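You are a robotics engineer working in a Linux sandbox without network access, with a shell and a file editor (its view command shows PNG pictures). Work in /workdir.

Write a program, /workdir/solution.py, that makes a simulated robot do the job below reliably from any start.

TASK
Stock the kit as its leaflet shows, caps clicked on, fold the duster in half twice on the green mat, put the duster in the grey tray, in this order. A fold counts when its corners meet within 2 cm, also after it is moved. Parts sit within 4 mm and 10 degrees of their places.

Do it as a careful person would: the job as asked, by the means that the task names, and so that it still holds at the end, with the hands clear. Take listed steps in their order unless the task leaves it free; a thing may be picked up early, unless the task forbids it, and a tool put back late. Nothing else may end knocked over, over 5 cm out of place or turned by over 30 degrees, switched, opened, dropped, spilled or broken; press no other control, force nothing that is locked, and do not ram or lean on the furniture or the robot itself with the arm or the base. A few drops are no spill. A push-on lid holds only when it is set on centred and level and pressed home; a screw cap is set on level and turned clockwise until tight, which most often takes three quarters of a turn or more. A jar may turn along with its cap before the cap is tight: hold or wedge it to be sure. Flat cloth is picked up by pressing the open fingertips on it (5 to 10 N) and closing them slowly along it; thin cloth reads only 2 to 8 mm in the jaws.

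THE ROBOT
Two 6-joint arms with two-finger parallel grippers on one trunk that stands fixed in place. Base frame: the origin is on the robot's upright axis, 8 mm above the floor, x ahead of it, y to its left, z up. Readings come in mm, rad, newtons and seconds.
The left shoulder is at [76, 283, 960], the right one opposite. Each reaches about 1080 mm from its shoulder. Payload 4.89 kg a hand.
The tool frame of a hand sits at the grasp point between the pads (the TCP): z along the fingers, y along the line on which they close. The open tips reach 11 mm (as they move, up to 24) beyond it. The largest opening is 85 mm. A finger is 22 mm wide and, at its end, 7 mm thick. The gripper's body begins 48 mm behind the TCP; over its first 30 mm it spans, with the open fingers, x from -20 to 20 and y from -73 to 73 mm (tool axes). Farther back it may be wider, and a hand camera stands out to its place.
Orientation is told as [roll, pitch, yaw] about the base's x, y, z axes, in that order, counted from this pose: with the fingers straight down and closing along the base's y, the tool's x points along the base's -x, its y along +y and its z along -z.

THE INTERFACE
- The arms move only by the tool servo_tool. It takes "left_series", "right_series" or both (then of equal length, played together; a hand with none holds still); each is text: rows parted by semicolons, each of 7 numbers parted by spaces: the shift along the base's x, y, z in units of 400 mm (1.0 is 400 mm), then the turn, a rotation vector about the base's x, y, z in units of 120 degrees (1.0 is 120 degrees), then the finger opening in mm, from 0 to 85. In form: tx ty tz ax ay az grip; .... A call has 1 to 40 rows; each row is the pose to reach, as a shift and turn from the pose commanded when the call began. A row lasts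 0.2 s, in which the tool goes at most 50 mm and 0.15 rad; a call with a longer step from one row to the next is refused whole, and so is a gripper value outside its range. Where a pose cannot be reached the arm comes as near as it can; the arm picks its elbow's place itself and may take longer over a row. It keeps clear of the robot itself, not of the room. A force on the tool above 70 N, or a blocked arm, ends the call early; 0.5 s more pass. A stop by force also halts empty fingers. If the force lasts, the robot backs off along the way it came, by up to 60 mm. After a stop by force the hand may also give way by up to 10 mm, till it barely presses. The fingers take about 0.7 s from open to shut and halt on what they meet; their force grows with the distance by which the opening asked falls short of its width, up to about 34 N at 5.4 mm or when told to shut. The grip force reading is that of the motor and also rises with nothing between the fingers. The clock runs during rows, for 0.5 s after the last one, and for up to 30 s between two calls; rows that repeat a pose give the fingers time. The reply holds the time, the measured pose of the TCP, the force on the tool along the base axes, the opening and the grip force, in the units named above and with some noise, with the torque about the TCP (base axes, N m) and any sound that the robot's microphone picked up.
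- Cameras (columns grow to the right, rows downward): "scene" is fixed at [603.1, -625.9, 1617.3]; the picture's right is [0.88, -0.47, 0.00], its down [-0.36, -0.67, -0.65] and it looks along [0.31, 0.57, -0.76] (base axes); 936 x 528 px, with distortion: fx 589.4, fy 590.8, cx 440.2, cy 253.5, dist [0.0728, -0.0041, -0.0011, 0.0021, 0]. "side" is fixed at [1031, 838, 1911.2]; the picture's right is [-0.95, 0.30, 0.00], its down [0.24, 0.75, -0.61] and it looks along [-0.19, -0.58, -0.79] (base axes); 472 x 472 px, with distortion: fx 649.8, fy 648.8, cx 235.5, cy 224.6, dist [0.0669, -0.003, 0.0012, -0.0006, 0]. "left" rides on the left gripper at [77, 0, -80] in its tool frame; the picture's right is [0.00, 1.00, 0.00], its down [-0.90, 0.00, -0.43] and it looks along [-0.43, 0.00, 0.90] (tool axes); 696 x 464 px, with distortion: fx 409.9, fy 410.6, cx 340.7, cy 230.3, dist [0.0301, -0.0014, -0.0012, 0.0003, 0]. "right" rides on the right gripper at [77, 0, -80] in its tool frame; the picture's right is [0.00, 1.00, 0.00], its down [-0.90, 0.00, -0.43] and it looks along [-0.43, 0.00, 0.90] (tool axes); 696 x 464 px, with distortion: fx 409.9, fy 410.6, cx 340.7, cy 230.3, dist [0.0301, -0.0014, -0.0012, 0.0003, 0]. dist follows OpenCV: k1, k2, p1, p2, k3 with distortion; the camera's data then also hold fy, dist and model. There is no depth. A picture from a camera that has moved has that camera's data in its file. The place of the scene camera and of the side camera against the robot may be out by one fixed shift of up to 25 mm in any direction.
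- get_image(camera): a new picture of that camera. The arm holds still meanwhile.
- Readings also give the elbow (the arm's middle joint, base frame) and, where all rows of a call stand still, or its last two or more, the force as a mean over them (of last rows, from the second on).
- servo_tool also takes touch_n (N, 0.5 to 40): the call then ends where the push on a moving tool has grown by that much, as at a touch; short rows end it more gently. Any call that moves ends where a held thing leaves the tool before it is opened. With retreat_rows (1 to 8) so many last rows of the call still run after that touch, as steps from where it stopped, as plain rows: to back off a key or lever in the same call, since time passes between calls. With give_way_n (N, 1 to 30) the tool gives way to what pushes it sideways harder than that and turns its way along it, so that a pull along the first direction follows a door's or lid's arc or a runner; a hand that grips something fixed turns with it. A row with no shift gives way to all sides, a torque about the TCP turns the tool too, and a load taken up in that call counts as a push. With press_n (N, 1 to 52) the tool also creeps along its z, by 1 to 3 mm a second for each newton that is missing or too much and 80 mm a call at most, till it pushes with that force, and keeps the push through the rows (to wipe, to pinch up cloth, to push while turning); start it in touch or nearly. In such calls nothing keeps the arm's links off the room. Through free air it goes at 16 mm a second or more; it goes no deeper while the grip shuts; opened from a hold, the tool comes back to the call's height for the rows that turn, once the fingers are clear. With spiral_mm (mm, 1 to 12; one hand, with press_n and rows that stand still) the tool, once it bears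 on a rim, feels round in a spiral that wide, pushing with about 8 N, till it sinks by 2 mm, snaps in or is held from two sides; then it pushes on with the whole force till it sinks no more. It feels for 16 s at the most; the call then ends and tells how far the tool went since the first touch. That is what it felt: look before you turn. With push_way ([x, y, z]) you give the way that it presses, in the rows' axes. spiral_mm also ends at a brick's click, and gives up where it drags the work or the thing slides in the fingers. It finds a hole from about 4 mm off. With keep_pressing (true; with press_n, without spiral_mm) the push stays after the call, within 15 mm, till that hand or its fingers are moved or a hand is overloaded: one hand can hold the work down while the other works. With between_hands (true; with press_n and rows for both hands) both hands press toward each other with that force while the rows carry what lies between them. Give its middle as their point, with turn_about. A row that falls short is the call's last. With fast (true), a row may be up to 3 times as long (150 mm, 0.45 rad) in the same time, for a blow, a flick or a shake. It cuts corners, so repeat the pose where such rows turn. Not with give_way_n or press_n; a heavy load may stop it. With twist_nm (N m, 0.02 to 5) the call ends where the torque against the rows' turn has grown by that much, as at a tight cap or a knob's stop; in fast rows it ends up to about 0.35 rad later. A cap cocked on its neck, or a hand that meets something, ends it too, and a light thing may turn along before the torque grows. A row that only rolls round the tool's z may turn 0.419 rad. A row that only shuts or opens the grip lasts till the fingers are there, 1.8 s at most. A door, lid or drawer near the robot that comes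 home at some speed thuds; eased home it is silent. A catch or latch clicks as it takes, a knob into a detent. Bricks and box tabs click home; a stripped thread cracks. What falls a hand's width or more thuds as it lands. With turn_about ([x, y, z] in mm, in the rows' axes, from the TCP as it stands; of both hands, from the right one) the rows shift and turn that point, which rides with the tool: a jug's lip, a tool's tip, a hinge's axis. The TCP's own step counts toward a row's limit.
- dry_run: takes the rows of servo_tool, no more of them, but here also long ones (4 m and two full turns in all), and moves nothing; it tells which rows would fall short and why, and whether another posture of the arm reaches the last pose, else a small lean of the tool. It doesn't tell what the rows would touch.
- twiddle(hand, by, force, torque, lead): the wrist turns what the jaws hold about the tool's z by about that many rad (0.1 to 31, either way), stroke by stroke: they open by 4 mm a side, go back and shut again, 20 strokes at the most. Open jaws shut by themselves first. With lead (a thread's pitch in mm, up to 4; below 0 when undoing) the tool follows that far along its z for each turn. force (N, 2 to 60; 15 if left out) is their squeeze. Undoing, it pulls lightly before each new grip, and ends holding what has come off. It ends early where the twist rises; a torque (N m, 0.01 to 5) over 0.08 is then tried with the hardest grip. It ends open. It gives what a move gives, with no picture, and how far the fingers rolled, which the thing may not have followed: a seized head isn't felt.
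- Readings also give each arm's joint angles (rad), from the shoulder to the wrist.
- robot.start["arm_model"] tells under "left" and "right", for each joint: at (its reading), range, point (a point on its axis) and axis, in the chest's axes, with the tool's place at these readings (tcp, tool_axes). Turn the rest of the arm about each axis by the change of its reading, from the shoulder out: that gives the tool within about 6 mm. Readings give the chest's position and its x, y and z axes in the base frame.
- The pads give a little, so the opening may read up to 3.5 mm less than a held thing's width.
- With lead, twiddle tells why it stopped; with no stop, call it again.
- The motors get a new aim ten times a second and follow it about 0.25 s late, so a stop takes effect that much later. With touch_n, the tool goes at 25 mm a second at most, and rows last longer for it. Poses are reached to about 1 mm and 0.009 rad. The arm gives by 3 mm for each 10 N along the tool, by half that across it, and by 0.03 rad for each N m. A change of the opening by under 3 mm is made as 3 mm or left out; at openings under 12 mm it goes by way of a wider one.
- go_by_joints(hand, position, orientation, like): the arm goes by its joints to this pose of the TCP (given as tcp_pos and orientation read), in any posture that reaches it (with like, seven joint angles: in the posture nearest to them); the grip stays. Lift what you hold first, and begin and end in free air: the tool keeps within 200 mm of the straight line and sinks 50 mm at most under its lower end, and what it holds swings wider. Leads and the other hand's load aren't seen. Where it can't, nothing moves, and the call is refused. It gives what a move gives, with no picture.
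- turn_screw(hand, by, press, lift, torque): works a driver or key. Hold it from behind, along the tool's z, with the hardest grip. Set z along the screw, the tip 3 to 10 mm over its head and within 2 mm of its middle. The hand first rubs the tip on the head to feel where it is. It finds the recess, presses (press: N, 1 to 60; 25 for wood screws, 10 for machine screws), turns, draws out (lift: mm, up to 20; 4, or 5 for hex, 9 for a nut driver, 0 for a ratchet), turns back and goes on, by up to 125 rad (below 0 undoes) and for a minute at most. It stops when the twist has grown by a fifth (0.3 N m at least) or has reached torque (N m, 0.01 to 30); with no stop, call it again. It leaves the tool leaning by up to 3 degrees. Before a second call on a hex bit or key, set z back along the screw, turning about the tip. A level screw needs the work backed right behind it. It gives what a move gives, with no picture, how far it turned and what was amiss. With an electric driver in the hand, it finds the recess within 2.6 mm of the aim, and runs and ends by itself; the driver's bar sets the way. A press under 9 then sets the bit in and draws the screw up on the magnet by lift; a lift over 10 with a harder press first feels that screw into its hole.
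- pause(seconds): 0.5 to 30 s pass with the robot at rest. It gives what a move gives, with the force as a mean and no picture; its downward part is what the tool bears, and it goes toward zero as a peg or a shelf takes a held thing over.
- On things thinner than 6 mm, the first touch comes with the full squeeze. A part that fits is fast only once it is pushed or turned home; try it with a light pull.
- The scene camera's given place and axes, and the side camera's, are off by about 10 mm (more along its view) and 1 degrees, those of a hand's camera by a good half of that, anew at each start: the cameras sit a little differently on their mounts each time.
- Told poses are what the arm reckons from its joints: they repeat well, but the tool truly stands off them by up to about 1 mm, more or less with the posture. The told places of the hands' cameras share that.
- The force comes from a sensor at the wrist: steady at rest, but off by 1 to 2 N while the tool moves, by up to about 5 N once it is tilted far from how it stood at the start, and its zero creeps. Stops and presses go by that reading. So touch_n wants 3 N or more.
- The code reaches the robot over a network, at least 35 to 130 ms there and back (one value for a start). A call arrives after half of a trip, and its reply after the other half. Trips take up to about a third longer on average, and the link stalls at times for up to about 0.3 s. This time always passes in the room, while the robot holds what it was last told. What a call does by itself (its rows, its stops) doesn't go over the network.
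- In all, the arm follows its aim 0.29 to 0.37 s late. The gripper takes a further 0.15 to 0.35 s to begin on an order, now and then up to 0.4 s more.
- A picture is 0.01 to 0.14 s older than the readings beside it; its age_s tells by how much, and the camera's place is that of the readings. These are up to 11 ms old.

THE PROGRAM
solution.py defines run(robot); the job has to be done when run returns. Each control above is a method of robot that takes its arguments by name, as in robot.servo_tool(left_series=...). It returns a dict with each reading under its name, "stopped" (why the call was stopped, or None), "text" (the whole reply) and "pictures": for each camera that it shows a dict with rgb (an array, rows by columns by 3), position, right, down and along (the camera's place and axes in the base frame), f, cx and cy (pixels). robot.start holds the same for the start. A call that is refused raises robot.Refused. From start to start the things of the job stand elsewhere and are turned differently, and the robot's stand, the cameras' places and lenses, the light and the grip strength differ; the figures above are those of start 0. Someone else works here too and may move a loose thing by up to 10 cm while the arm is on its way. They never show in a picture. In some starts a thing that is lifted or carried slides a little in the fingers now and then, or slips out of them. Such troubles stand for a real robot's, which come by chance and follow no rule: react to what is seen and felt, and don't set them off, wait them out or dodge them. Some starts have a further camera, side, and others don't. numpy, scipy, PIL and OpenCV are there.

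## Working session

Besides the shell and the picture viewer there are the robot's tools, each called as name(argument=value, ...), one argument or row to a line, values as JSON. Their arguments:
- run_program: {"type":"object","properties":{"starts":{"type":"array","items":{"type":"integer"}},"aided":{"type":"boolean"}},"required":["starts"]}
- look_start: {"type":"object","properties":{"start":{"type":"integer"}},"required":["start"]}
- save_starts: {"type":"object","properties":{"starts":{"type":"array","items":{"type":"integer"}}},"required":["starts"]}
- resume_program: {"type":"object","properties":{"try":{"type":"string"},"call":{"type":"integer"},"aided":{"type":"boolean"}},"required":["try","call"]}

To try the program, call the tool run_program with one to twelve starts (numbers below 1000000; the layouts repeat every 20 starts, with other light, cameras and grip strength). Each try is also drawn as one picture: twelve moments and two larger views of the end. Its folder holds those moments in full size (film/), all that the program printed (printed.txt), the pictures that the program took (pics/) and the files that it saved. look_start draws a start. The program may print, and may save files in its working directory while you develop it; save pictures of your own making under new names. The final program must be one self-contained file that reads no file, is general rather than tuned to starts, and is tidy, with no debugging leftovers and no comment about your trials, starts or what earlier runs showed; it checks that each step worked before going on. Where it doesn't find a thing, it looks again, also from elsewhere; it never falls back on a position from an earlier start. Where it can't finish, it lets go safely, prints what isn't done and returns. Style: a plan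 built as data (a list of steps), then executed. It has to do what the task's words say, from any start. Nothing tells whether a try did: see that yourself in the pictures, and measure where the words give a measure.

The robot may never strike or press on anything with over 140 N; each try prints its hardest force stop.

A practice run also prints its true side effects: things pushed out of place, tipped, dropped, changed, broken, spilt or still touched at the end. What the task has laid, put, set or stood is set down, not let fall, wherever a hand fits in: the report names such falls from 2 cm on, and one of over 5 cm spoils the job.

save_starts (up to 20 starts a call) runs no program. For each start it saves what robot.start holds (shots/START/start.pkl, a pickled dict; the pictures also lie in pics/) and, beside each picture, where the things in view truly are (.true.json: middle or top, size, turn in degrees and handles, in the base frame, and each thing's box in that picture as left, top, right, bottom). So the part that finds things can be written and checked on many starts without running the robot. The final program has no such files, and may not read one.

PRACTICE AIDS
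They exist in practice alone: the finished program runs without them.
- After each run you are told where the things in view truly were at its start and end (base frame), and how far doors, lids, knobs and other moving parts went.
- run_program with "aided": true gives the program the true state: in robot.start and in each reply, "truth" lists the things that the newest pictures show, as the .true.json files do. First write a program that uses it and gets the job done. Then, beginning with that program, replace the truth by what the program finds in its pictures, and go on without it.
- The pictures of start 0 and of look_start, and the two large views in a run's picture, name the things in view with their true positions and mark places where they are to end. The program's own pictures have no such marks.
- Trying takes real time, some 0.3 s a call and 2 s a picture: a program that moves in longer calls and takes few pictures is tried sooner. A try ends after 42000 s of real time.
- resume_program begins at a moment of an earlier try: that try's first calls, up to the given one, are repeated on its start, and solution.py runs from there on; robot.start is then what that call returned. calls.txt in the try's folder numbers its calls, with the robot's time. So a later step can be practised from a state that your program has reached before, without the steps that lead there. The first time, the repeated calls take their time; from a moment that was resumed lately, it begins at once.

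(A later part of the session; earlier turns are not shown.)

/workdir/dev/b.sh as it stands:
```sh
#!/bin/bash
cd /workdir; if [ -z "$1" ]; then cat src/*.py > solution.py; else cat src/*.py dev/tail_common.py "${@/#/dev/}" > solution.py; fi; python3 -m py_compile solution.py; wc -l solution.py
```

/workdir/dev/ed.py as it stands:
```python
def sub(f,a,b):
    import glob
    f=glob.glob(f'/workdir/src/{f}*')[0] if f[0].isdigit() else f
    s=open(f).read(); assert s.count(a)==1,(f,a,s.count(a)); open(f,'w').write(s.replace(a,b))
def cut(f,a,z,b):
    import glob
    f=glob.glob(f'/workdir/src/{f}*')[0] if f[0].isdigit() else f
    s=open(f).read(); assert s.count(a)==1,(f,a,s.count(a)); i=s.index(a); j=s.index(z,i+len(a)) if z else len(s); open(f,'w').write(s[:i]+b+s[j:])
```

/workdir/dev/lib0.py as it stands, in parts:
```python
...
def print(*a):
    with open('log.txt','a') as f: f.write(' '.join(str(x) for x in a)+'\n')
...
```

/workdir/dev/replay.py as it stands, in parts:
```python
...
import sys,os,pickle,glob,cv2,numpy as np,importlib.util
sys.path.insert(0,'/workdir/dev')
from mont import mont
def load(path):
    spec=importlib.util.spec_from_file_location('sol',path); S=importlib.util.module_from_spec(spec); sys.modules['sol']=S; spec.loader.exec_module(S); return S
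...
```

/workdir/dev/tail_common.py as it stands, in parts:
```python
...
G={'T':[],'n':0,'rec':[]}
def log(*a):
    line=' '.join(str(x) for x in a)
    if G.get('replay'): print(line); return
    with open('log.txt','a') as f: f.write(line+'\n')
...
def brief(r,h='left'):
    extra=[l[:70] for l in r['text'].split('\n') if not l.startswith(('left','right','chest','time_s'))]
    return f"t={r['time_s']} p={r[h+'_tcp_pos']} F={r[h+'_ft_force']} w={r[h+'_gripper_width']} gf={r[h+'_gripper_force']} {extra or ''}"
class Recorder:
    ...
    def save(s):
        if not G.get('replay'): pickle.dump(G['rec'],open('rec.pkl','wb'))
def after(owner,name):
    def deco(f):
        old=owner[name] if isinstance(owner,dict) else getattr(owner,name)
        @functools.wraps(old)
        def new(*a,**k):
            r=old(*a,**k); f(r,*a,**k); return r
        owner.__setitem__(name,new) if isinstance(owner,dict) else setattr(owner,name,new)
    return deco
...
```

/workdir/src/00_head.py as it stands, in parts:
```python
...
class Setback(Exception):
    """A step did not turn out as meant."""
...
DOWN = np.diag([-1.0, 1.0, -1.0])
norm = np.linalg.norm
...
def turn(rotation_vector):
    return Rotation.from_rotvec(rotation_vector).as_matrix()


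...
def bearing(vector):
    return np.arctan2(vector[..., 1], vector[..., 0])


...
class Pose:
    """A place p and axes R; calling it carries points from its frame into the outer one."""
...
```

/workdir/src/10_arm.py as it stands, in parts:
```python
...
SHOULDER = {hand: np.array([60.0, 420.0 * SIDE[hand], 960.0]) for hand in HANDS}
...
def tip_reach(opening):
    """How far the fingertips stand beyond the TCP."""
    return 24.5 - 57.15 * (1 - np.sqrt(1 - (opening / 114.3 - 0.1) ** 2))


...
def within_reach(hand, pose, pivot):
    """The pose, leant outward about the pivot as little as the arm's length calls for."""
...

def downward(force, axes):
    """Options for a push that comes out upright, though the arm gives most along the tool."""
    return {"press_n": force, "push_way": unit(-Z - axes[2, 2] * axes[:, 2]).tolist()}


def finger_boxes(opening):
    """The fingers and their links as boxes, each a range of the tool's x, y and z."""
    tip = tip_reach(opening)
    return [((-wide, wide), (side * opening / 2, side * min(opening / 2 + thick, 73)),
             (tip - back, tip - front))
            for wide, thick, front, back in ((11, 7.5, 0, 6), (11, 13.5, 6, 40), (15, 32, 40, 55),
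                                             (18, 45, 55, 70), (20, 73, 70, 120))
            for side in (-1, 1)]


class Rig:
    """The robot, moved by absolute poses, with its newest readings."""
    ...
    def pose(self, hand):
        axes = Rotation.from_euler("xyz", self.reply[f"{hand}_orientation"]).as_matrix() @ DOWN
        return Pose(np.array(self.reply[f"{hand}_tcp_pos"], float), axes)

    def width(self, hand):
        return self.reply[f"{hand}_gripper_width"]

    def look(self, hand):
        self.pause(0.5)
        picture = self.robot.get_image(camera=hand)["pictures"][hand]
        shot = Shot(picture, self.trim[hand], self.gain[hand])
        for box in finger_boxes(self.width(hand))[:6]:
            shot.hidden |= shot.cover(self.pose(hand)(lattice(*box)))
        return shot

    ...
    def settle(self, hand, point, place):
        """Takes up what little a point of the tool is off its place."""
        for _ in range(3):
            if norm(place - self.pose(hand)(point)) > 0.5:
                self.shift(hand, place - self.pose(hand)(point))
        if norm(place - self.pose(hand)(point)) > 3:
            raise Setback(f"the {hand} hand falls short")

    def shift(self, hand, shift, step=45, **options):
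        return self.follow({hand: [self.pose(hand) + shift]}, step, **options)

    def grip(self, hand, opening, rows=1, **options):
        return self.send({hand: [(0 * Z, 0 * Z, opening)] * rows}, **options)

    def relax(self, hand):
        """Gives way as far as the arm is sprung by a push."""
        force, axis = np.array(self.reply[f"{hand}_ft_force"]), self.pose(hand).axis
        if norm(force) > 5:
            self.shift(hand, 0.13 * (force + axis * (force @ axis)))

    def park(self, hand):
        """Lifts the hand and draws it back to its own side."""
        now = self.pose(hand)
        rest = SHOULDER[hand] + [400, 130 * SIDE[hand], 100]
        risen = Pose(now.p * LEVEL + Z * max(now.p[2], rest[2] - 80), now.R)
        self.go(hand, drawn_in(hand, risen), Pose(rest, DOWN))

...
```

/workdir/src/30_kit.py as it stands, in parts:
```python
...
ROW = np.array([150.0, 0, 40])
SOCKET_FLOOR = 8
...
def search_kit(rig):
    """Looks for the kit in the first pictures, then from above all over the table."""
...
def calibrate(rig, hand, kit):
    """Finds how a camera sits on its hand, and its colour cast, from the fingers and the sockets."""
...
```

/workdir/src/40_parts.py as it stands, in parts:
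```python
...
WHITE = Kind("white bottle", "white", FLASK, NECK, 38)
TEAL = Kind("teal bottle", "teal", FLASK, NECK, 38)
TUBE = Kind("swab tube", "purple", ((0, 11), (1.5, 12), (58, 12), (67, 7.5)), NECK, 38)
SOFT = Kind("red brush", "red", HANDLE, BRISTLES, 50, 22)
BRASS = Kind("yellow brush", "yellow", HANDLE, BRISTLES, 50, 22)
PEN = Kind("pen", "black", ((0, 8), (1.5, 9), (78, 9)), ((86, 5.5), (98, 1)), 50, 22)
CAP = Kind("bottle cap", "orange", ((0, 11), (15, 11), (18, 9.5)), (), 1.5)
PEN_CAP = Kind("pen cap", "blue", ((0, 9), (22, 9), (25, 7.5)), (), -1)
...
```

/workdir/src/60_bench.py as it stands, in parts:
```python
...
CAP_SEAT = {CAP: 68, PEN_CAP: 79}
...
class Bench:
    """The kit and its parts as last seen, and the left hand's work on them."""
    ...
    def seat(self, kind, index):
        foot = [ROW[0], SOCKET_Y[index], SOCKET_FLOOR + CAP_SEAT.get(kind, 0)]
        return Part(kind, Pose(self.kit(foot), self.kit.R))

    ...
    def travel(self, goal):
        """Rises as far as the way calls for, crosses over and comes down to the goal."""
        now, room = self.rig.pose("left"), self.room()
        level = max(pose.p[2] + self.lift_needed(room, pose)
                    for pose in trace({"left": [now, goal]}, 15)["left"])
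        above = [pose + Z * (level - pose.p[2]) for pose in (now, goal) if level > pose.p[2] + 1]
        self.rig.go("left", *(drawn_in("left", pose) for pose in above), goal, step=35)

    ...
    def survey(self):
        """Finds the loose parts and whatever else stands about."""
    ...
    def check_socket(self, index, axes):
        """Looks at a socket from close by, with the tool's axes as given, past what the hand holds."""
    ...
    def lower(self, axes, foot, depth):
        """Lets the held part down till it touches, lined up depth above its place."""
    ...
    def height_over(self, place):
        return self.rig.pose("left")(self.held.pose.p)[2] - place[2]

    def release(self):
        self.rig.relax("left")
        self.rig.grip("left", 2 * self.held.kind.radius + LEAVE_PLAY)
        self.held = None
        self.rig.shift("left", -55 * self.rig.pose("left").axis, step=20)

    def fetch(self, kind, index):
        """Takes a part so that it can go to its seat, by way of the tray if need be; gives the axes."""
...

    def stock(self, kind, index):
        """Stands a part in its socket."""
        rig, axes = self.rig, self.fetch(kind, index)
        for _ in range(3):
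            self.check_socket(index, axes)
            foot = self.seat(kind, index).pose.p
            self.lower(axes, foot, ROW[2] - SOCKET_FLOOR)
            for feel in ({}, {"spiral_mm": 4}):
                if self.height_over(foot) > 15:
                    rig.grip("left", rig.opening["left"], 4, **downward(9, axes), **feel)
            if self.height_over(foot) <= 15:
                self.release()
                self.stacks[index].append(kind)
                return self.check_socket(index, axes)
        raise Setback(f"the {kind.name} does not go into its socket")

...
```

run_program(
  starts=[3,13],
  aided=true,
)

```text
start 3: the program ran to its end; ended at 387 s after 270 calls; force stops 0; side effects: none; picture: runs/021_start3/film.png
truly, at the start (base frame, mm): contact cleaner bottle middle [672.0, 282.0, 779.0], turned -55.0 degrees; screen cleaner bottle middle [850.0, 323.0, 779.0], turned 23.0 degrees; swab tube middle [835.0, 204.0, 779.0], turned -166.0 degrees; soft brush middle [767.0, 159.0, 797.0], turned -101.0 degrees; brass brush middle [826.0, 148.0, 797.0], turned -101.0 degrees; contact pen middle [885.0, 137.0, 794.0], turned -101.0 degrees; bottle cap middle [530.0, 245.0, 748.0], turned -75.0 degrees; bottle cap middle [705.0, 203.0, 748.0], turned -37.0 degrees; bottle cap middle [718.0, 327.0, 748.0], turned 9.0 degrees; pen cap middle [578.0, 196.0, 748.0], turned 5.0 degrees; duster middle [636.0, -323.0, 742.0], its own corners [[477.0, -153.0, 741.0], [458.0, -480.0, 741.0], [793.0, -486.0, 741.0], [808.0, -185.0, 741.0]], 96% lying open; green mat top [628.0, -344.0, 740.0], turned -102.0 degrees; grey tray top [636.0, 22.0, 743.0], turned -102.0 degrees; small microphone middle [741.0, 424.0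, 754.0], turned -100.0 degrees; small microphone middle [632.0, 447.0, 754.0], turned -105.0 degrees; brush holder middle [826.0, 148.0, 753.0], turned -101.0 degrees
truly, at the end (base frame, mm): contact cleaner bottle middle [802.0, 83.0, 787.0], turned -109.0 degrees; screen cleaner bottle middle [792.0, 38.0, 787.0], turned -62.0 degrees; swab tube middle [783.0, -3.0, 787.0], turned 31.0 degrees; soft brush middle [777.0, -37.0, 799.0], turned -172.0 degrees; brass brush middle [769.0, -69.0, 799.0], turned 175.0 degrees; contact pen middle [762.0, -103.0, 796.0], turned -13.0 degrees; bottle cap middle [783.0, -3.0, 824.0], turned -148.0 degrees; bottle cap middle [802.0, 83.0, 824.0], turned -81.0 degrees; bottle cap middle [792.0, 38.0, 824.0], turned -48.0 degrees; pen cap middle [762.0, -103.0, 839.0], turned -131.0 degrees; duster middle [636.0, -323.0, 742.0], its own corners [[477.0, -153.0, 741.0], [458.0, -480.0, 741.0], [793.0, -486.0, 741.0], [808.0, -185.0, 741.0]], 96% lying open; green mat top [628.0, -344.0, 740.0], turned -102.0 degrees; grey tray top [635.0, 22.0, 743.0], turned -102.0 degrees; cleaning kit middle [666.0, 15.0, 759.0], turned -102.0 degrees; brush holder middle [826.0, 148.0, 753.0], turned -101.0 degrees; cleaning kit leaflet middle [1036.0, -7.0, 872.0], turned -102.0 degrees

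start 13: the program ran to its end; ended at 400 s after 269 calls; force stops 0; side effects: none; picture: runs/021_start13/film.png
truly, at the start (base frame, mm): contact cleaner bottle middle [957.0, 414.0, 766.0], turned 115.0 degrees; screen cleaner bottle middle [807.0, 367.0, 766.0], turned -23.0 degrees; swab tube middle [1098.0, 319.0, 766.0], turned -154.0 degrees; soft brush middle [945.0, 252.0, 784.0], turned -97.0 degrees; brass brush middle [1004.0, 245.0, 784.0], turned -97.0 degrees; contact pen middle [1064.0, 237.0, 781.0], turned -97.0 degrees; bottle cap middle [914.0, 328.0, 735.0], turned 20.0 degrees; bottle cap middle [781.0, 437.0, 735.0], turned 105.0 degrees; bottle cap middle [789.0, 284.0, 735.0], turned -23.0 degrees; pen cap middle [1016.0, 309.0, 735.0], turned -173.0 degrees; duster middle [845.0, -266.0, 728.0], its own corners [[677.0, -105.0, 728.0], [675.0, -432.0, 727.0], [1011.0, -421.0, 728.0], [1010.0, -119.0, 727.0]], 97% lying open; green mat top [846.0, -266.0, 727.0], turned -100.0 degrees; grey tray top [846.0, 100.0, 730.0], turned -100.0 degrees; small microphone middle [831.0, 525.0, 741.0], turned -103.0 degrees; spare battery pack middle [837.0, 645.0, 769.0], turned -100.0 degrees
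truly, at the end (base frame, mm): contact cleaner bottle middle [1009.0, 166.0, 774.0], turned 127.0 degrees; screen cleaner bottle middle [1002.0, 121.0, 774.0], turned 63.0 degrees; swab tube middle [994.0, 79.0, 774.0], turned -112.0 degrees; soft brush middle [989.0, 46.0, 786.0], turned -68.0 degrees; brass brush middle [983.0, 14.0, 786.0], turned -97.0 degrees; contact pen middle [977.0, -21.0, 783.0], turned -81.0 degrees; bottle cap middle [1009.0, 166.0, 811.0], turned 2.0 degrees; bottle cap middle [994.0, 79.0, 811.0], turned 34.0 degrees; bottle cap middle [1002.0, 121.0, 811.0], turned -76.0 degrees; pen cap middle [977.0, -21.0, 825.0], turned -164.0 degrees; duster middle [845.0, -266.0, 728.0], its own corners [[677.0, -105.0, 728.0], [675.0, -432.0, 727.0], [1011.0, -421.0, 728.0], [1010.0, -119.0, 727.0]], 97% lying open; green mat top [846.0, -266.0, 727.0], turned -100.0 degrees; grey tray top [846.0, 100.0, 730.0], turned -100.0 degrees; cleaning kit middle [877.0, 94.0, 746.0], turned -100.0 degrees; brush holder middle [1004.0, 245.0, 740.0], turned -97.0 degrees; cleaning kit leaflet middle [1221.0, 108.0, 859.0], turned -101.0 degrees
```

```bash
cd /workdir && cat runs/021_start*/log.txt | grep -v '   press' | cut -c1-150
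```

```text
cal left [845.19 100.3  724.86] [-0.79 -0.84 -2.84 11.44  4.65 -0.12] [1.13 1.07 1.12] [-0.81  0.3  -1.14] -0.2
survey 31 10 
 take 38 white bottle price 3.2 lean 0.44 0.44 [ 2.   0.3 -1.7] tilt 0/0 30.8 13.6
  track 41 0 [1.   0.93 0.75 0.   0.   0.  ] [ 0.09  0.22 -1.14] -0.2  held [ 1.7  1.  -1.8] tilt 1/0
  lower 44 -0.0 [ 2.2  0.7 -1.2] tilt 0/0
  track 49 0 [0.88 0.29 0.44 0.26 0.   0.  ] [ 1.03  4.79 -1.14] -1.6 [ 3.9  0.7 -1.1] tilt 0/0 
 take 55 teal bottle price 9.8 lean 0.52 0.52 [ 0.3  0.2 -1.5] tilt 0/0 31.1 14.6
  track 58 1 [0.64 0.91 0.99 0.99 0.96 0.  ] [-1.07  0.45 -1.14] -0.1  held [ 0.3  0.5 -1.3] tilt 0/0
  lower 61 0.2 [ 0.3 -0.2 -0.9] tilt 0/0
  track 66 1 [0.46 0.69 1.   1.   1.   1.  ] [-0.34  0.96 -1.14] -0.4 [ 0.8  0.2 -1.1] tilt 0/0 
 take 72 swab tube price 14.9 lean 0.7 0.7 [ 1.6 -0.6 -1.1] tilt 0/0 23.1 17.5
  track 75 2 [0.16 0.47 0.93 0.6  0.57 0.48] [ 0.47 -0.68 -1.14] 0.2  held [ 1.7  1.1 -0.9] tilt 0/0
  lower 81 0.1 [ 2.3  1.3 -1. ] tilt 0/0
  track 86 2 [0.04 0.53 0.67 0.81 0.76 0.74] [-0.   -0.32 -1.14] -0.1 [ 0.7  1.2 -1.1] tilt 0/0 
 take 93 bottle cap price 2.3 lean 0.35 0.35 [ 1.2  0.1 -1.5] tilt 0/0 21.7 17.6
  track 96 0 [0.84 0.21 0.34 0.59 0.61 0.55] [ 1.    2.79 -1.14] -1.0 [ 3.2  0.4 -1.1] tilt 0/0 held [ 1.1 -0.7 -0.9] tilt 0/0
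  lower 102 10.6 [ 1.8 -0.1 -1.5] tilt 0/0
     ! 110 heard: snap
  track 114 0 [1.   0.43 0.46 1.   0.96 0.74] [ 0.2   1.42 -1.14] -0.6 [ 2.   0.2 -1.1] tilt 0/0 
 take 120 bottle cap price 4.6 lean 0.44 0.44 [ 2.1 -0.2 -1. ] tilt 0/0 21.7 18.0
  track 123 1 [0.44 0.62 0.57 1.   1.   1.  ] [-0.78  0.27 -1.14] -0.2 [ 0.4 -0.1 -1.1] tilt 0/0 held [ 0.8 -1.4 -0.8] tilt 0/0
  lower 129 10.3 [ 1.2 -0.9 -1.9] tilt 1/0
     ! 136 heard: snap
  track 140 1 [0.47 1.   0.17 0.64 0.88 1.  ] [ 0.55  1.13 -1.14] -0.9 [ 0.9 -1.2 -1.1] tilt 0/0 
 take 149 bottle cap price 5.5 lean 0.52 0.52 [ 2.   0.8 -1.4] tilt 0/0 22.0 18.0
  track 152 2 [0.23 0.21 0.71 0.75 0.72 0.93] [-1.01  0.21 -1.14] -0.5 [-0.4  0.9 -1.1] tilt 0/0 held [ 1.1 -1.9 -1.6] tilt 0/0
  lower 157 10.9 [ 0.5 -1.5 -1.2] tilt 2/0
     ! 165 heard: snap
  track 169 2 [0.12 0.95 0.95 0.57 0.69 1.  ] [ 1.    1.39 -1.14] -1.0 [ 1.4 -1.4 -1.1] tilt 0/0 
 take 178 red brush price 24.5 lean 0.87 0.87 [ 0.9  0.1 -1.1] tilt 0/0 14.0 17.7
  track 181 3 [0.4  0.43 0.13 0.51 0.53 0.44] [ 2.08  0.05 -1.14] 0.2  held [ 0.8  0.4 -1.9] tilt 0/0
  lower 187 30.8 [ 1.1  0.6 -1.4] tilt 1/0
     ! 189 the left tool went since the first touch: [2.4, 2.7, -15.2]
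     ! 189 stopped in row 4 (left hand): it sank and bears again, or is held from two sides; the commanded pose is now th
  track 194 3 [0.56 0.42 0.36 0.75 0.69 0.56] [ 0.64 -0.04 -1.14] 0.1 [ 0.6  0.6 -1.1] tilt 0/0 
 take 203 yellow brush price 18.2 lean 0.52 0.52 [ 0.1 -0.1 -1. ] tilt 0/0 14.0 18.5
  track 206 4 [0.31 0.35 0.47 0.59 0.96 0.91] [ 0.18  0.67 -1.14] -0.3  held [-0.3  0.1 -1.8] tilt 0/0
  lower 212 -0.1 [ 0.5 -0.1 -1.2] tilt 0/0
  track 217 4 [0.34 0.55 0.47 0.67 0.6  0.75] [-0.03  0.98 -1.14] -0.5 [-0.4  0.7 -1.1] tilt 0/0 
 take 226 pen price 13.3 lean 0.52 0.52 [-0.2  0.4 -1.8] tilt 0/0 17.5 18.7
  track 229 5 [0.33 0.35 0.41 0.58 0.   1.  ] [-0.56 -0.31 -1.14] 0.1  held [ 0.1  0.4 -1.3] tilt 0/1
  lower 235 0.1 [-0.1 -0.  -1.1] tilt 0/0
  track 240 5 [0.42 0.59 0.65 0.8  0.5  0.64] [ 0.38  1.5  -1.14] -0.5 [-0.7 -0.3 -1.1] tilt 0/0 
  bore 243 0.79 [ 2.2  0.  -0.9] tilt 90/93 yaw -173.0/8
 take 249 pen cap price 13.0 lean 0.63 0.87 [ 0.7  0.2 -1. ] tilt 90/89 yaw 106.0/-173 17.8 18.2
  track 252 5 [0.68 0.8  0.71 0.6  0.42 0.82] [-0.69  1.54 -1.14] -0.5 [-1.7 -0.2 -1.1] tilt 0/0 held [ 0.2  0.9 -1.5] tilt 1/0
  lower 257 9.1 [ 1.   0.6 -1.5] tilt 1/0
     ! 265 heard: snap
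  track 269 5 [0.4  0.46 0.51 0.52 0.57 0.96] [-0.44 -0.97 -1.14] 0.3 [ 0.3  0.2 -0.6] tilt 0/0 
DONE
cal left [636.64  22.35 738.72] [ 2.58  3.51  6.05 -5.83 -0.72 -1.89] [1.21 1.16 1.17] [ 0.64  0.35 -0.28] 0.3
survey 31 10 
 take 37 white bottle price 0.4 lean 0.0 0.0 [ 0.5  0.7 -0.6] tilt 0/0 30.8 27.0
  track 40 0 [0.9  0.87 0.   0.   0.   0.  ] [ 0.6   0.87 -0.28] 0.2  held [ 0.2  0.2 -0.1] tilt 0/1
  lower 43 0.1 [ 0.8  0.2 -0.2] tilt 0/0
  track 48 0 [0.94 0.51 0.97 0.56 0.   0.  ] [ 1.25  4.73 -0.28] -1.1 [ 1.7 -0.7 -0.3] tilt 0/0 
 take 55 teal bottle price 0.6 lean 0.0 0.0 [1.7 0.9 0. ] tilt 0/0 30.8 24.7
  track 58 1 [0.35 0.94 0.3  0.   0.   0.  ] [ 0.23  6.83 -0.28] -1.9  held [-0.  -1.2 -0.5] tilt 0/0
  lower 64 0.0 [ 0.3 -0.9 -0.3] tilt 0/0
  track 69 1 [0.5  0.83 0.93 1.   1.   0.79] [ 1.64  1.8  -0.28] -0.2 [ 1.4 -0.9 -0.3] tilt 0/0 
 take 75 swab tube price 1.3 lean 0.0 0.0 [ 0.5  1.6 -0.6] tilt 0/0 23.6 23.8
  track 78 2 [0.   0.41 0.99 1.   0.   0.  ] [ 1.09  1.16 -0.28] 0.1  held [ 0.  -0.1 -1. ] tilt 0/0
  lower 81 -0.2 [ 0.5 -0.6 -0.5] tilt 0/0
  track 86 2 [0.07 0.46 0.84 0.64 0.78 0.86] [ 0.01  0.   -0.28] 0.9 [ 0.3 -0.  -0.3] tilt 0/0 
 take 95 bottle cap price 0.4 lean 0.09 0.09 [ 1.4  0.8 -0.2] tilt 0/0 21.7 23.9
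  track 98 0 [0.93 0.49 0.44 0.69 0.71 0.6 ] [ 2.14  3.51 -0.28] -0.7 [ 2.2 -0.9 -0.3] tilt 0/0 held [ 0.9 -1.  -0.2] tilt 1/1
  lower 101 10.4 [ 1.4 -0.3 -0.9] tilt 1/0
     ! 109 heard: snap
  track 113 0 [1.   0.52 0.44 0.6  0.64 0.62] [ 1.92  2.95 -0.28] -0.4 [ 1.6 -0.5 -0.3] tilt 0/0 
 take 122 bottle cap price 0.5 lean 0.0 0.0 [ 1.2  0.4 -1.1] tilt 0/0 21.7 30.7
  track 125 1 [0.66 0.84 0.52 0.56 0.   0.  ] [ 1.58  3.11 -0.28] -0.5 [ 1.4 -0.6 -0.3] tilt 0/0 held [ 1.  -0.1 -0.4] tilt 1/1
  lower 131 10.9 [ 0.4 -0.5 -0.4] tilt 1/0
     ! 140 heard: snap
  track 144 1 [0.68 1.   0.51 0.48 0.   0.  ] [ 2.15  2.68 -0.28] -0.5 [ 2.  -0.9 -0.3] tilt 0/0 
 take 151 bottle cap price 0.5 lean 0.0 0.0 [ 0.9  0.1 -1.1] tilt 0/0 21.7 23.0
  track 154 2 [0.   0.17 0.73 0.7  0.7  0.  ] [ 0.05 -0.62 -0.28] 1.1 [ 0.5 -0.1 -0.3] tilt 0/0 held [ 0.4 -1.  -0.2] tilt 0/1
  lower 158 1.1 [ 0.8 -0.8 -1.2] tilt 0/0
     ! 167 heard: snap
  track 171 2 [0.   0.24 1.   0.96 1.   0.  ] [ 2.63  2.92 -0.28] -0.9 [ 1.2 -0.6 -0.3] tilt 0/0 
 take 180 red brush price 1.5 lean 0.0 0.0 [-0.4  1.2 -0.5] tilt 1/0 14.1 24.0
  track 183 3 [0.   0.2  0.28 0.94 0.81 0.  ] [ 1.94  1.94 -0.28] -0.4  held [ 0.3  1.2 -1.1] tilt 1/0
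  lower 186 29.3 [ 0.6  1.2 -1. ] tilt 0/0
     ! 188 the left tool went since the first touch: [-2.7, 1.5, -0.1]
     ! 188 stopped in row 4 (left hand): it sank and bears again, or is held from two sides; the commanded pose is now th
  track 193 3 [0.   0.3  0.29 0.74 0.68 0.53] [ 0.74  2.21 -0.28] -0.1 [-0.4  0.4 -0.3] tilt 0/0 
 take 202 yellow brush price 1.6 lean 0.0 0.0 [-1.   0.7 -0.6] tilt 0/0 14.1 24.9
  track 205 4 [0.   0.   0.77 0.34 0.99 0.71] [ 1.81  2.78 -0.28] -0.7  held [ 0.6  1.2 -0.5] tilt 1/1
  lower 210 0.0 [ 0.5  1.6 -0.3] tilt 1/1
  track 215 4 [0.   0.   0.46 0.27 0.56 0.89] [ 1.31  1.94 -0.28] -0.4 [-0.1  0.1 -0.3] tilt 0/0 
 take 224 pen price 1.3 lean 0.09 0.09 [ 0.2  1.1 -0.9] tilt 1/0 17.9 27.5
  track 227 5 [0.   0.6  0.   0.   0.74 1.  ] [ 0.69  0.76 -0.28] 0.1  held [ 0.  -0.4 -1.3] tilt 1/0
  lower 230 -0.2 [-0.4  0.1 -0.5] tilt 0/0
  track 235 5 [0.36 0.31 0.3  0.48 0.76 0.62] [ 0.19  0.53 -0.28] 0.0 [-1.  -0.5 -0.3] tilt 0/0 
  bore 238 0.49 [ 1.5  0.  -0.4] tilt 90/90 yaw 5.0/5
 take 247 pen cap price 12.2 lean 0.79 0.79 [ 0.4  0.8 -1. ] tilt 90/89 yaw 96.0/5 17.9 33.2
  track 250 5 [0.43 0.4  0.57 0.82 0.85 0.63] [ 0.24  0.47 -0.28] 0.2 [-0.6 -0.2 -0.3] tilt 0/0 held [0.7 0.6 0.8] tilt 1/0
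  lower 253 9.8 [ 0.9  0.9 -0. ] tilt 0/1
  track 267 5 [0.88 0.76 0.92 0.79 0.63 0.97] [ 2.67  1.55 -0.28] 0.3 [ 3.1  2.1 -0.8] tilt 0/0 
Traceback (most recent call last):
  File "solution.py", line 1148, in run
    (b.cap if kind in CAP_SEAT else b.stock)(kind,i)
    ~~~~~~~~~~~~~~~~~~~~~~~~~~~~~~~~~~~~~~~~^^^^^^^^
  File "solution.py", line 1081, in cap
    raise Setback(f"the {kind.name} has not clicked")
<run_path>.Setback: the pen cap has not clicked
```

```bash
cd /workdir && cat runs/021_start*/log.txt | grep -E '   press|lower|take' | cut -c1-110 | grep -B2 '   press'; python3 - <<'EOF'
import pickle
for d,a,b in (('021_start3',250,266),('021_start3',184,190)):
  r=pickle.load(open(f'/workdir/runs/{d}/rec.pkl','rb'))
  for n in range(a,b):
    name,kw,x=r[n]
    if name=='servo_tool': print(n,{k:v for k,v in kw.items() if 'series' not in k},x['time_s'],x['left_tcp_pos'],x['left_orientation'],x['left_ft_force'],x['left_torque'],x['left_gripper_width'])
EOF
```

```text
 take 93 bottle cap price 2.3 lean 0.35 0.35 [ 1.2  0.1 -1.5] tilt 0/0 21.7 17.6
  lower 102 10.6 [ 1.8 -0.1 -1.5] tilt 0/0
   press 6 t=157.3 p=[1007.8, 167.2, 839.6] F=[-0.8, -0.1, 5.1] w=21.7 gf=18.5 
   press 20 t=167.2 p=[1014.6, 166.7, 846.0] F=[-1.7, 0.6, 18.5] w=0.0 gf=21.2 ['heard: snap']
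 take 120 bottle cap price 4.6 lean 0.44 0.44 [ 2.1 -0.2 -1. ] tilt 0/0 21.7 18.0
  lower 129 10.3 [ 1.2 -0.9 -1.9] tilt 1/0
   press 6 t=194.4 p=[998.1, 124.8, 835.9] F=[0.6, 0.1, 1.6] w=21.7 gf=17.5 
   press 20 t=203.2 p=[1002.2, 121.4, 846.2] F=[-2.8, 1.0, 19.4] w=0.0 gf=20.7 ['heard: snap']
 take 149 bottle cap price 5.5 lean 0.52 0.52 [ 2.   0.8 -1.4] tilt 0/0 22.0 18.0
  lower 157 10.9 [ 0.5 -1.5 -1.2] tilt 2/0
   press 6 t=234.7 p=[989.8, 84.6, 838.9] F=[1.0, -0.7, 4.8] w=22.0 gf=18.1 
   press 20 t=244.3 p=[993.3, 79.8, 846.6] F=[-1.2, -0.4, 20.6] w=0.0 gf=20.8 
   press 32 t=246.3 p=[994.8, 79.7, 845.8] F=[-2.9, 2.6, 30.7] w=0.0 gf=21.3 ['heard: snap']
 take 178 red brush price 24.5 lean 0.87 0.87 [ 0.9  0.1 -1.1] tilt 0/0 14.0 17.7
  lower 187 30.8 [ 1.1  0.6 -1.4] tilt 1/0
   press 9 t=279.5 p=[983.2, 42.6, 836.6] F=[-1.1, 1.6, 8.0] w=13.6 gf=18.1 
   press 9 t=282.6 p=[985.2, 45.3, 821.1] F=[1.3, -0.1, 0.7] w=13.6 gf=18.6 ['the left tool went since the fir
--
 take 249 pen cap price 13.0 lean 0.63 0.87 [ 0.7  0.2 -1. ] tilt 90/89 yaw 106.0/-173 17.8 18.2
  lower 257 9.1 [ 1.   0.6 -1.5] tilt 1/0
   press 6 t=385.0 p=[959.7, -26.0, 843.8] F=[1.1, 1.2, 6.3] w=17.8 gf=18.3 
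   press 20 t=395.5 p=[972.4, -21.6, 854.8] F=[3.8, 1.3, 15.9] w=0.0 gf=21.5 ['heard: snap']
--
 take 95 bottle cap price 0.4 lean 0.09 0.09 [ 1.4  0.8 -0.2] tilt 0/0 21.7 23.9
  lower 101 10.4 [ 1.4 -0.3 -0.9] tilt 1/0
   press 6 t=151.8 p=[805.2, 84.0, 851.4] F=[-1.1, 0.4, 6.2] w=21.7 gf=24.0 
   press 20 t=161.5 p=[809.4, 79.6, 857.5] F=[-1.7, 2.4, 21.0] w=0.0 gf=30.1 ['heard: snap']
 take 122 bottle cap price 0.5 lean 0.0 0.0 [ 1.2  0.4 -1.1] tilt 0/0 21.7 30.7
  lower 131 10.9 [ 0.4 -0.5 -0.4] tilt 1/0
   press 6 t=190.8 p=[795.9, 38.7, 851.0] F=[-1.1, -0.2, 6.0] w=21.7 gf=24.3 
   press 20 t=200.0 p=[795.8, 39.4, 857.7] F=[-1.4, 1.2, 20.3] w=0.0 gf=29.8 
   press 32 t=201.9 p=[796.3, 39.1, 856.5] F=[-2.9, 2.2, 33.2] w=0.0 gf=29.8 ['heard: snap']
 take 151 bottle cap price 0.5 lean 0.0 0.0 [ 0.9  0.1 -1.1] tilt 0/0 21.7 23.0
  lower 158 1.1 [ 0.8 -0.8 -1.2] tilt 0/0
   press 6 t=229.0 p=[785.1, -2.1, 841.4] F=[0.2, 0.1, 6.6] w=21.7 gf=23.2 
   press 20 t=238.1 p=[785.7, -1.3, 857.4] F=[-0.3, 0.4, 19.8] w=0.0 gf=29.9 
   press 32 t=240.0 p=[786.8, -1.8, 856.6] F=[-1.0, 1.5, 32.6] w=0.0 gf=29.7 ['heard: snap']
 take 180 red brush price 1.5 lean 0.0 0.0 [-0.4  1.2 -0.5] tilt 1/0 14.1 24.0
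  lower 186 29.3 [ 0.6  1.2 -1. ] tilt 0/0
   press 9 t=267.3 p=[778.1, -35.2, 841.7] F=[0.1, 0.6, 0.6] w=14.1 gf=24.3 
   press 9 t=275.0 p=[775.6, -33.6, 821.2] F=[-0.1, 0.2, 0.7] w=14.1 gf=24.1 ['the left tool went since the fi
--
 take 247 pen cap price 12.2 lean 0.79 0.79 [ 0.4  0.8 -1. ] tilt 90/89 yaw 96.0/5 17.9 33.2
  lower 253 9.8 [ 0.9  0.9 -0. ] tilt 0/1
   press 6 t=367.7 p=[751.0, -114.0, 859.6] F=[-1.3, 0.6, 5.9] w=17.9 gf=33.5 
   press 20 t=377.4 p=[762.8, -104.2, 864.6] F=[0.3, 3.1, 15.2] w=0.0 gf=30.0 
   press 32 t=379.3 p=[768.1, -100.2, 856.8] F=[3.7, 5.8, 29.0] w=0.0 gf=30.5 
   press 45 t=381.1 p=[772.1, -97.3, 853.0] F=[4.8, 8.6, 47.5] w=0.0 gf=31.4 
251 {} 363.4 [749.7, -114.6, 891.2] [0.005, -0.786, 0.732] [-2.0, 0.1, 0.6] [-0.09, -0.14, -0.09] 17.9
252 {'touch_n': 4} 364.8 [749.7, -114.1, 872.7] [-0.005, -0.786, 0.731] [-1.1, 0.7, 0.5] [-0.15, -0.05, -0.08] 17.9
253 {'touch_n': 4} 366.4 [750.3, -114.1, 859.8] [-0.007, -0.791, 0.733] [-1.4, 0.4, 1.9] [-0.1, -0.06, -0.05] 17.9
254 {'press_n': 6, 'push_way': [0.23500302659003447, 0.21159767556389986, -0.9486832986774238]} 367.7 [751.0, -114.0, 859.6] [-0.009, -0.794, 0.735] [-1.3, 0.6, 5.9] [-0.01, -0.12, -0.04] 17.9
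255 {} 368.5 [750.3, -113.4, 859.9] [-0.009, -0.791, 0.735] [-1.2, 0.2, 2.9] [-0.08, -0.13, -0.08] 17.9
256 {} 370.2 [749.8, -114.0, 858.7] [0.0, -0.786, 0.728] [-1.5, 0.7, 0.8] [-0.16, -0.07, -0.1] 22.0
257 {} 371.5 [721.2, -139.6, 897.1] [0.0, -0.787, 0.728] [-1.6, 0.5, 0.4] [-0.11, -0.11, -0.1] 22.0
258 {} 372.7 [720.8, -139.8, 897.4] [0.0, -0.787, 0.728] [-1.6, 0.9, 0.4] [-0.16, -0.1, -0.13] 0.0
259 {} 373.8 [757.0, -107.9, 892.0] [0.0, -0.785, 0.737] [-2.1, 0.2, 0.7] [-0.1, -0.14, -0.12] 0.0
260 {'touch_n': 4} 375.5 [757.3, -108.1, 874.6] [0.0, -0.787, 0.737] [-1.0, 1.0, 1.0] [-0.14, -0.1, -0.09] 0.0
261 {'press_n': 20, 'push_way': [0.23500302659003447, 0.21159767556389986, -0.9486832986774238]} 377.4 [762.8, -104.2, 864.6] [-0.009, -0.789, 0.743] [0.3, 3.1, 15.2] [-0.17, -0.07, -0.11] 0.0
262 {'press_n': 32, 'push_way': [0.23500302659003447, 0.21159767556389986, -0.9486832986774238]} 379.3 [768.1, -100.2, 856.8] [-0.019, -0.785, 0.751] [3.7, 5.8, 29.0] [-0.45, 0.2, -0.17] 0.0
263 {'press_n': 45, 'push_way': [0.23500302659003447, 0.21159767556389986, -0.9486832986774238]} 381.1 [772.1, -97.3, 853.0] [-0.024, -0.775, 0.756] [4.8, 8.6, 47.5] [-0.66, 0.79, -0.1] 0.0
264 {} 382.6 [770.6, -95.4, 853.0] [-0.002, -0.785, 0.738] [4.6, 4.6, 3.6] [-0.2, -0.04, -0.1] 0.0
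265 {} 384.4 [679.3, -124.1, 900.5] [-0.002, -0.787, 0.735] [-1.0, 1.2, 0.4] [-0.17, -0.04, -0.1] 0.0
184 {} 263.3 [779.1, -35.5, 875.4] [0.0, 0.0, -1.461] [0.0, 0.8, 0.6] [-0.11, 0.02, 0.02] 14.1
185 {'touch_n': 4} 264.6 [778.9, -34.9, 857.6] [-0.002, 0.0, -1.468] [0.0, 0.3, 0.1] [-0.03, 0.02, 0.01] 14.1
186 {'touch_n': 4} 265.9 [778.6, -34.7, 850.9] [-0.002, 0.002, -1.468] [-0.3, 0.8, 0.2] [0.03, 0.1, 0.02] 14.1
187 {'press_n': 9, 'push_way': [-6.4005223979826324e-18, 6.089690279182174e-17, -1.0]} 267.3 [778.1, -35.2, 841.7] [-0.002, 0.0, -1.468] [0.1, 0.6, 0.6] [0.01, 0.13, 0.01] 14.1
188 {'press_n': 9, 'push_way': [-6.4005223979826324e-18, 6.089690279182174e-17, -1.0], 'spiral_mm': 4} 275.0 [775.6, -33.6, 821.2] [0.016, -0.007, -1.468] [-0.1, 0.2, 0.7] [0.03, 0.03, 0.0] 14.1
189 {} 276.2 [775.6, -33.6, 821.2] [0.016, -0.009, -1.468] [-0.3, 0.0, 0.3] [0.01, -0.04, 0.0] 17.5
```

```bash
cd /workdir && python3 - <<'EOF'
import sys; sys.path.insert(0,'/workdir/dev')
from ed import *
cut('10','def downward(','def finger_boxes(','')
cut('10','    def relax(self','    def park(self','''    def press(self, hand, force, rows=6, **options):
        self.grip(hand, self.opening[hand], rows, press_n=force, push_way=[0, 0, -1], **options)

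    def relax(self, hand):
        """Gives way as far as the arm is sprung by a push."""
        force = np.array(self.reply[f"{hand}_ft_force"])
        if norm(force) > 5:
            self.shift(hand, force * [0.13, 0.13, 0.25])

''')
cut('60','    def stock(self',None,'''    def insert(self, index, axes, depth):
        """Lines the held part up with its seat and works it down till it is well in."""
        rig, kind = self.rig, self.held.kind
        for _ in range(3):
            self.check_socket(index, axes)
            foot = self.seat(kind, index).pose.p
            self.lower(axes, foot, depth)
            if self.height_over(foot) > 4:
                rig.shift("left", -Z * (depth + 6), step=4, touch_n=11)
            if self.height_over(foot) > 4:
                rig.press("left", 9, spiral_mm=4)
            if self.height_over(foot) < depth / 2:
                self.release()
                self.stacks[index].append(kind)
                return self.check_socket(index, axes)
        raise Setback(f"the {kind.name} does not go into its place")

    def press_home(self, index):
        """Presses on the cap with the shut fingertips, harder each time, till it clicks."""
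        rig, cap = self.rig, self.seat(self.stacks[index][-1], index)
        above = cap.pose(Z * (cap.kind.length + 15))
        axes = turn(Z * bearing(above - SHOULDER["left"])) @ DOWN
        axes = within_reach("left", Pose(above + Z * tip_reach(0), axes), above).R
        tip = axes @ [np.clip(-100 * axes[2, 0], -6.5, 6.5), 0, tip_reach(0) - 4.5] - 4.5 * Z
        rig.opening["left"] = 0
        self.travel(Pose(above - tip, axes))
        rig.settle("left", tip @ axes, above)
        for force in (24, 40):
            if not rig.clicked:
                rig.shift("left", -Z * (rig.pose("left").p + tip - above + 35)[2], step=3, touch_n=force)
        if not rig.clicked:
            rig.press("left", 50)
        rig.shift("left", 30 * Z, step=8)

    def stock(self, kind, index):
        """Stands a part in its socket."""
        self.insert(index, self.fetch(kind, index), ROW[2] - SOCKET_FLOOR)

    def cap(self, kind, index):
        """Sets a cap on the part in a socket and clicks it on."""
        self.rig.clicked = False
        self.insert(index, self.fetch(kind, index), self.stacks[index][0].length - CAP_SEAT[kind])
        self.press_home(index)
        if not self.rig.clicked:
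            raise Setback(f"the {kind.name} has not clicked")

    def recover(self):
        if self.held and self.rig.width("left") > 2 * self.held.kind.radius - 4:
            self.lower(self.taken_at.R, self.taken_at(self.held.pose.p), self.held.kind.sunk)
            self.release()
        self.held = None
        self.rig.shift("left", -40 * self.rig.pose("left").axis)
        self.survey()


''')
sub('60','''            self.lower(axes, foot, depth)
''','''            self.lower(axes, foot, depth)
''')
EOF
cat > dev/s5.py <<'EOF'

@after(Rig,'send')
def _(r,rig,*a,**k):
    if k.get('press_n') or k.get('touch_n',0)>6: log('   press',G['n'],k.get('press_n'),k.get('touch_n'),brief(rig.reply)[:80])
def run(robot):
    robot=Recorder(robot)
    try:
        rig=Rig(robot); rig.park('right')
        b=Bench(rig,calibrate(rig,'left',search_kit(rig)))
        for kind,i in ((WHITE,0),(TEAL,1),(TUBE,2),(CAP,0),(CAP,1),(CAP,2),(SOFT,3),(BRASS,4),(PEN,5),(PEN_CAP,5)):
            for k in range(3):
                try: (b.cap if kind in CAP_SEAT else b.stock)(kind,i); break
                except Setback as e:
                    log('SETBACK',G['n'],e,brief(rig.reply)); robot.get_image(camera='scene')
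                    if kind in b.stacks[i]: break
                    b.recover()
        log('DONE')
    except Exception: log('FAIL',traceback.format_exc()[-500:]); rig.look('left'); robot.get_image(camera='scene')
    finally: robot.save()
EOF
dev/b.sh s5.py
```

```text
1166 solution.py
```

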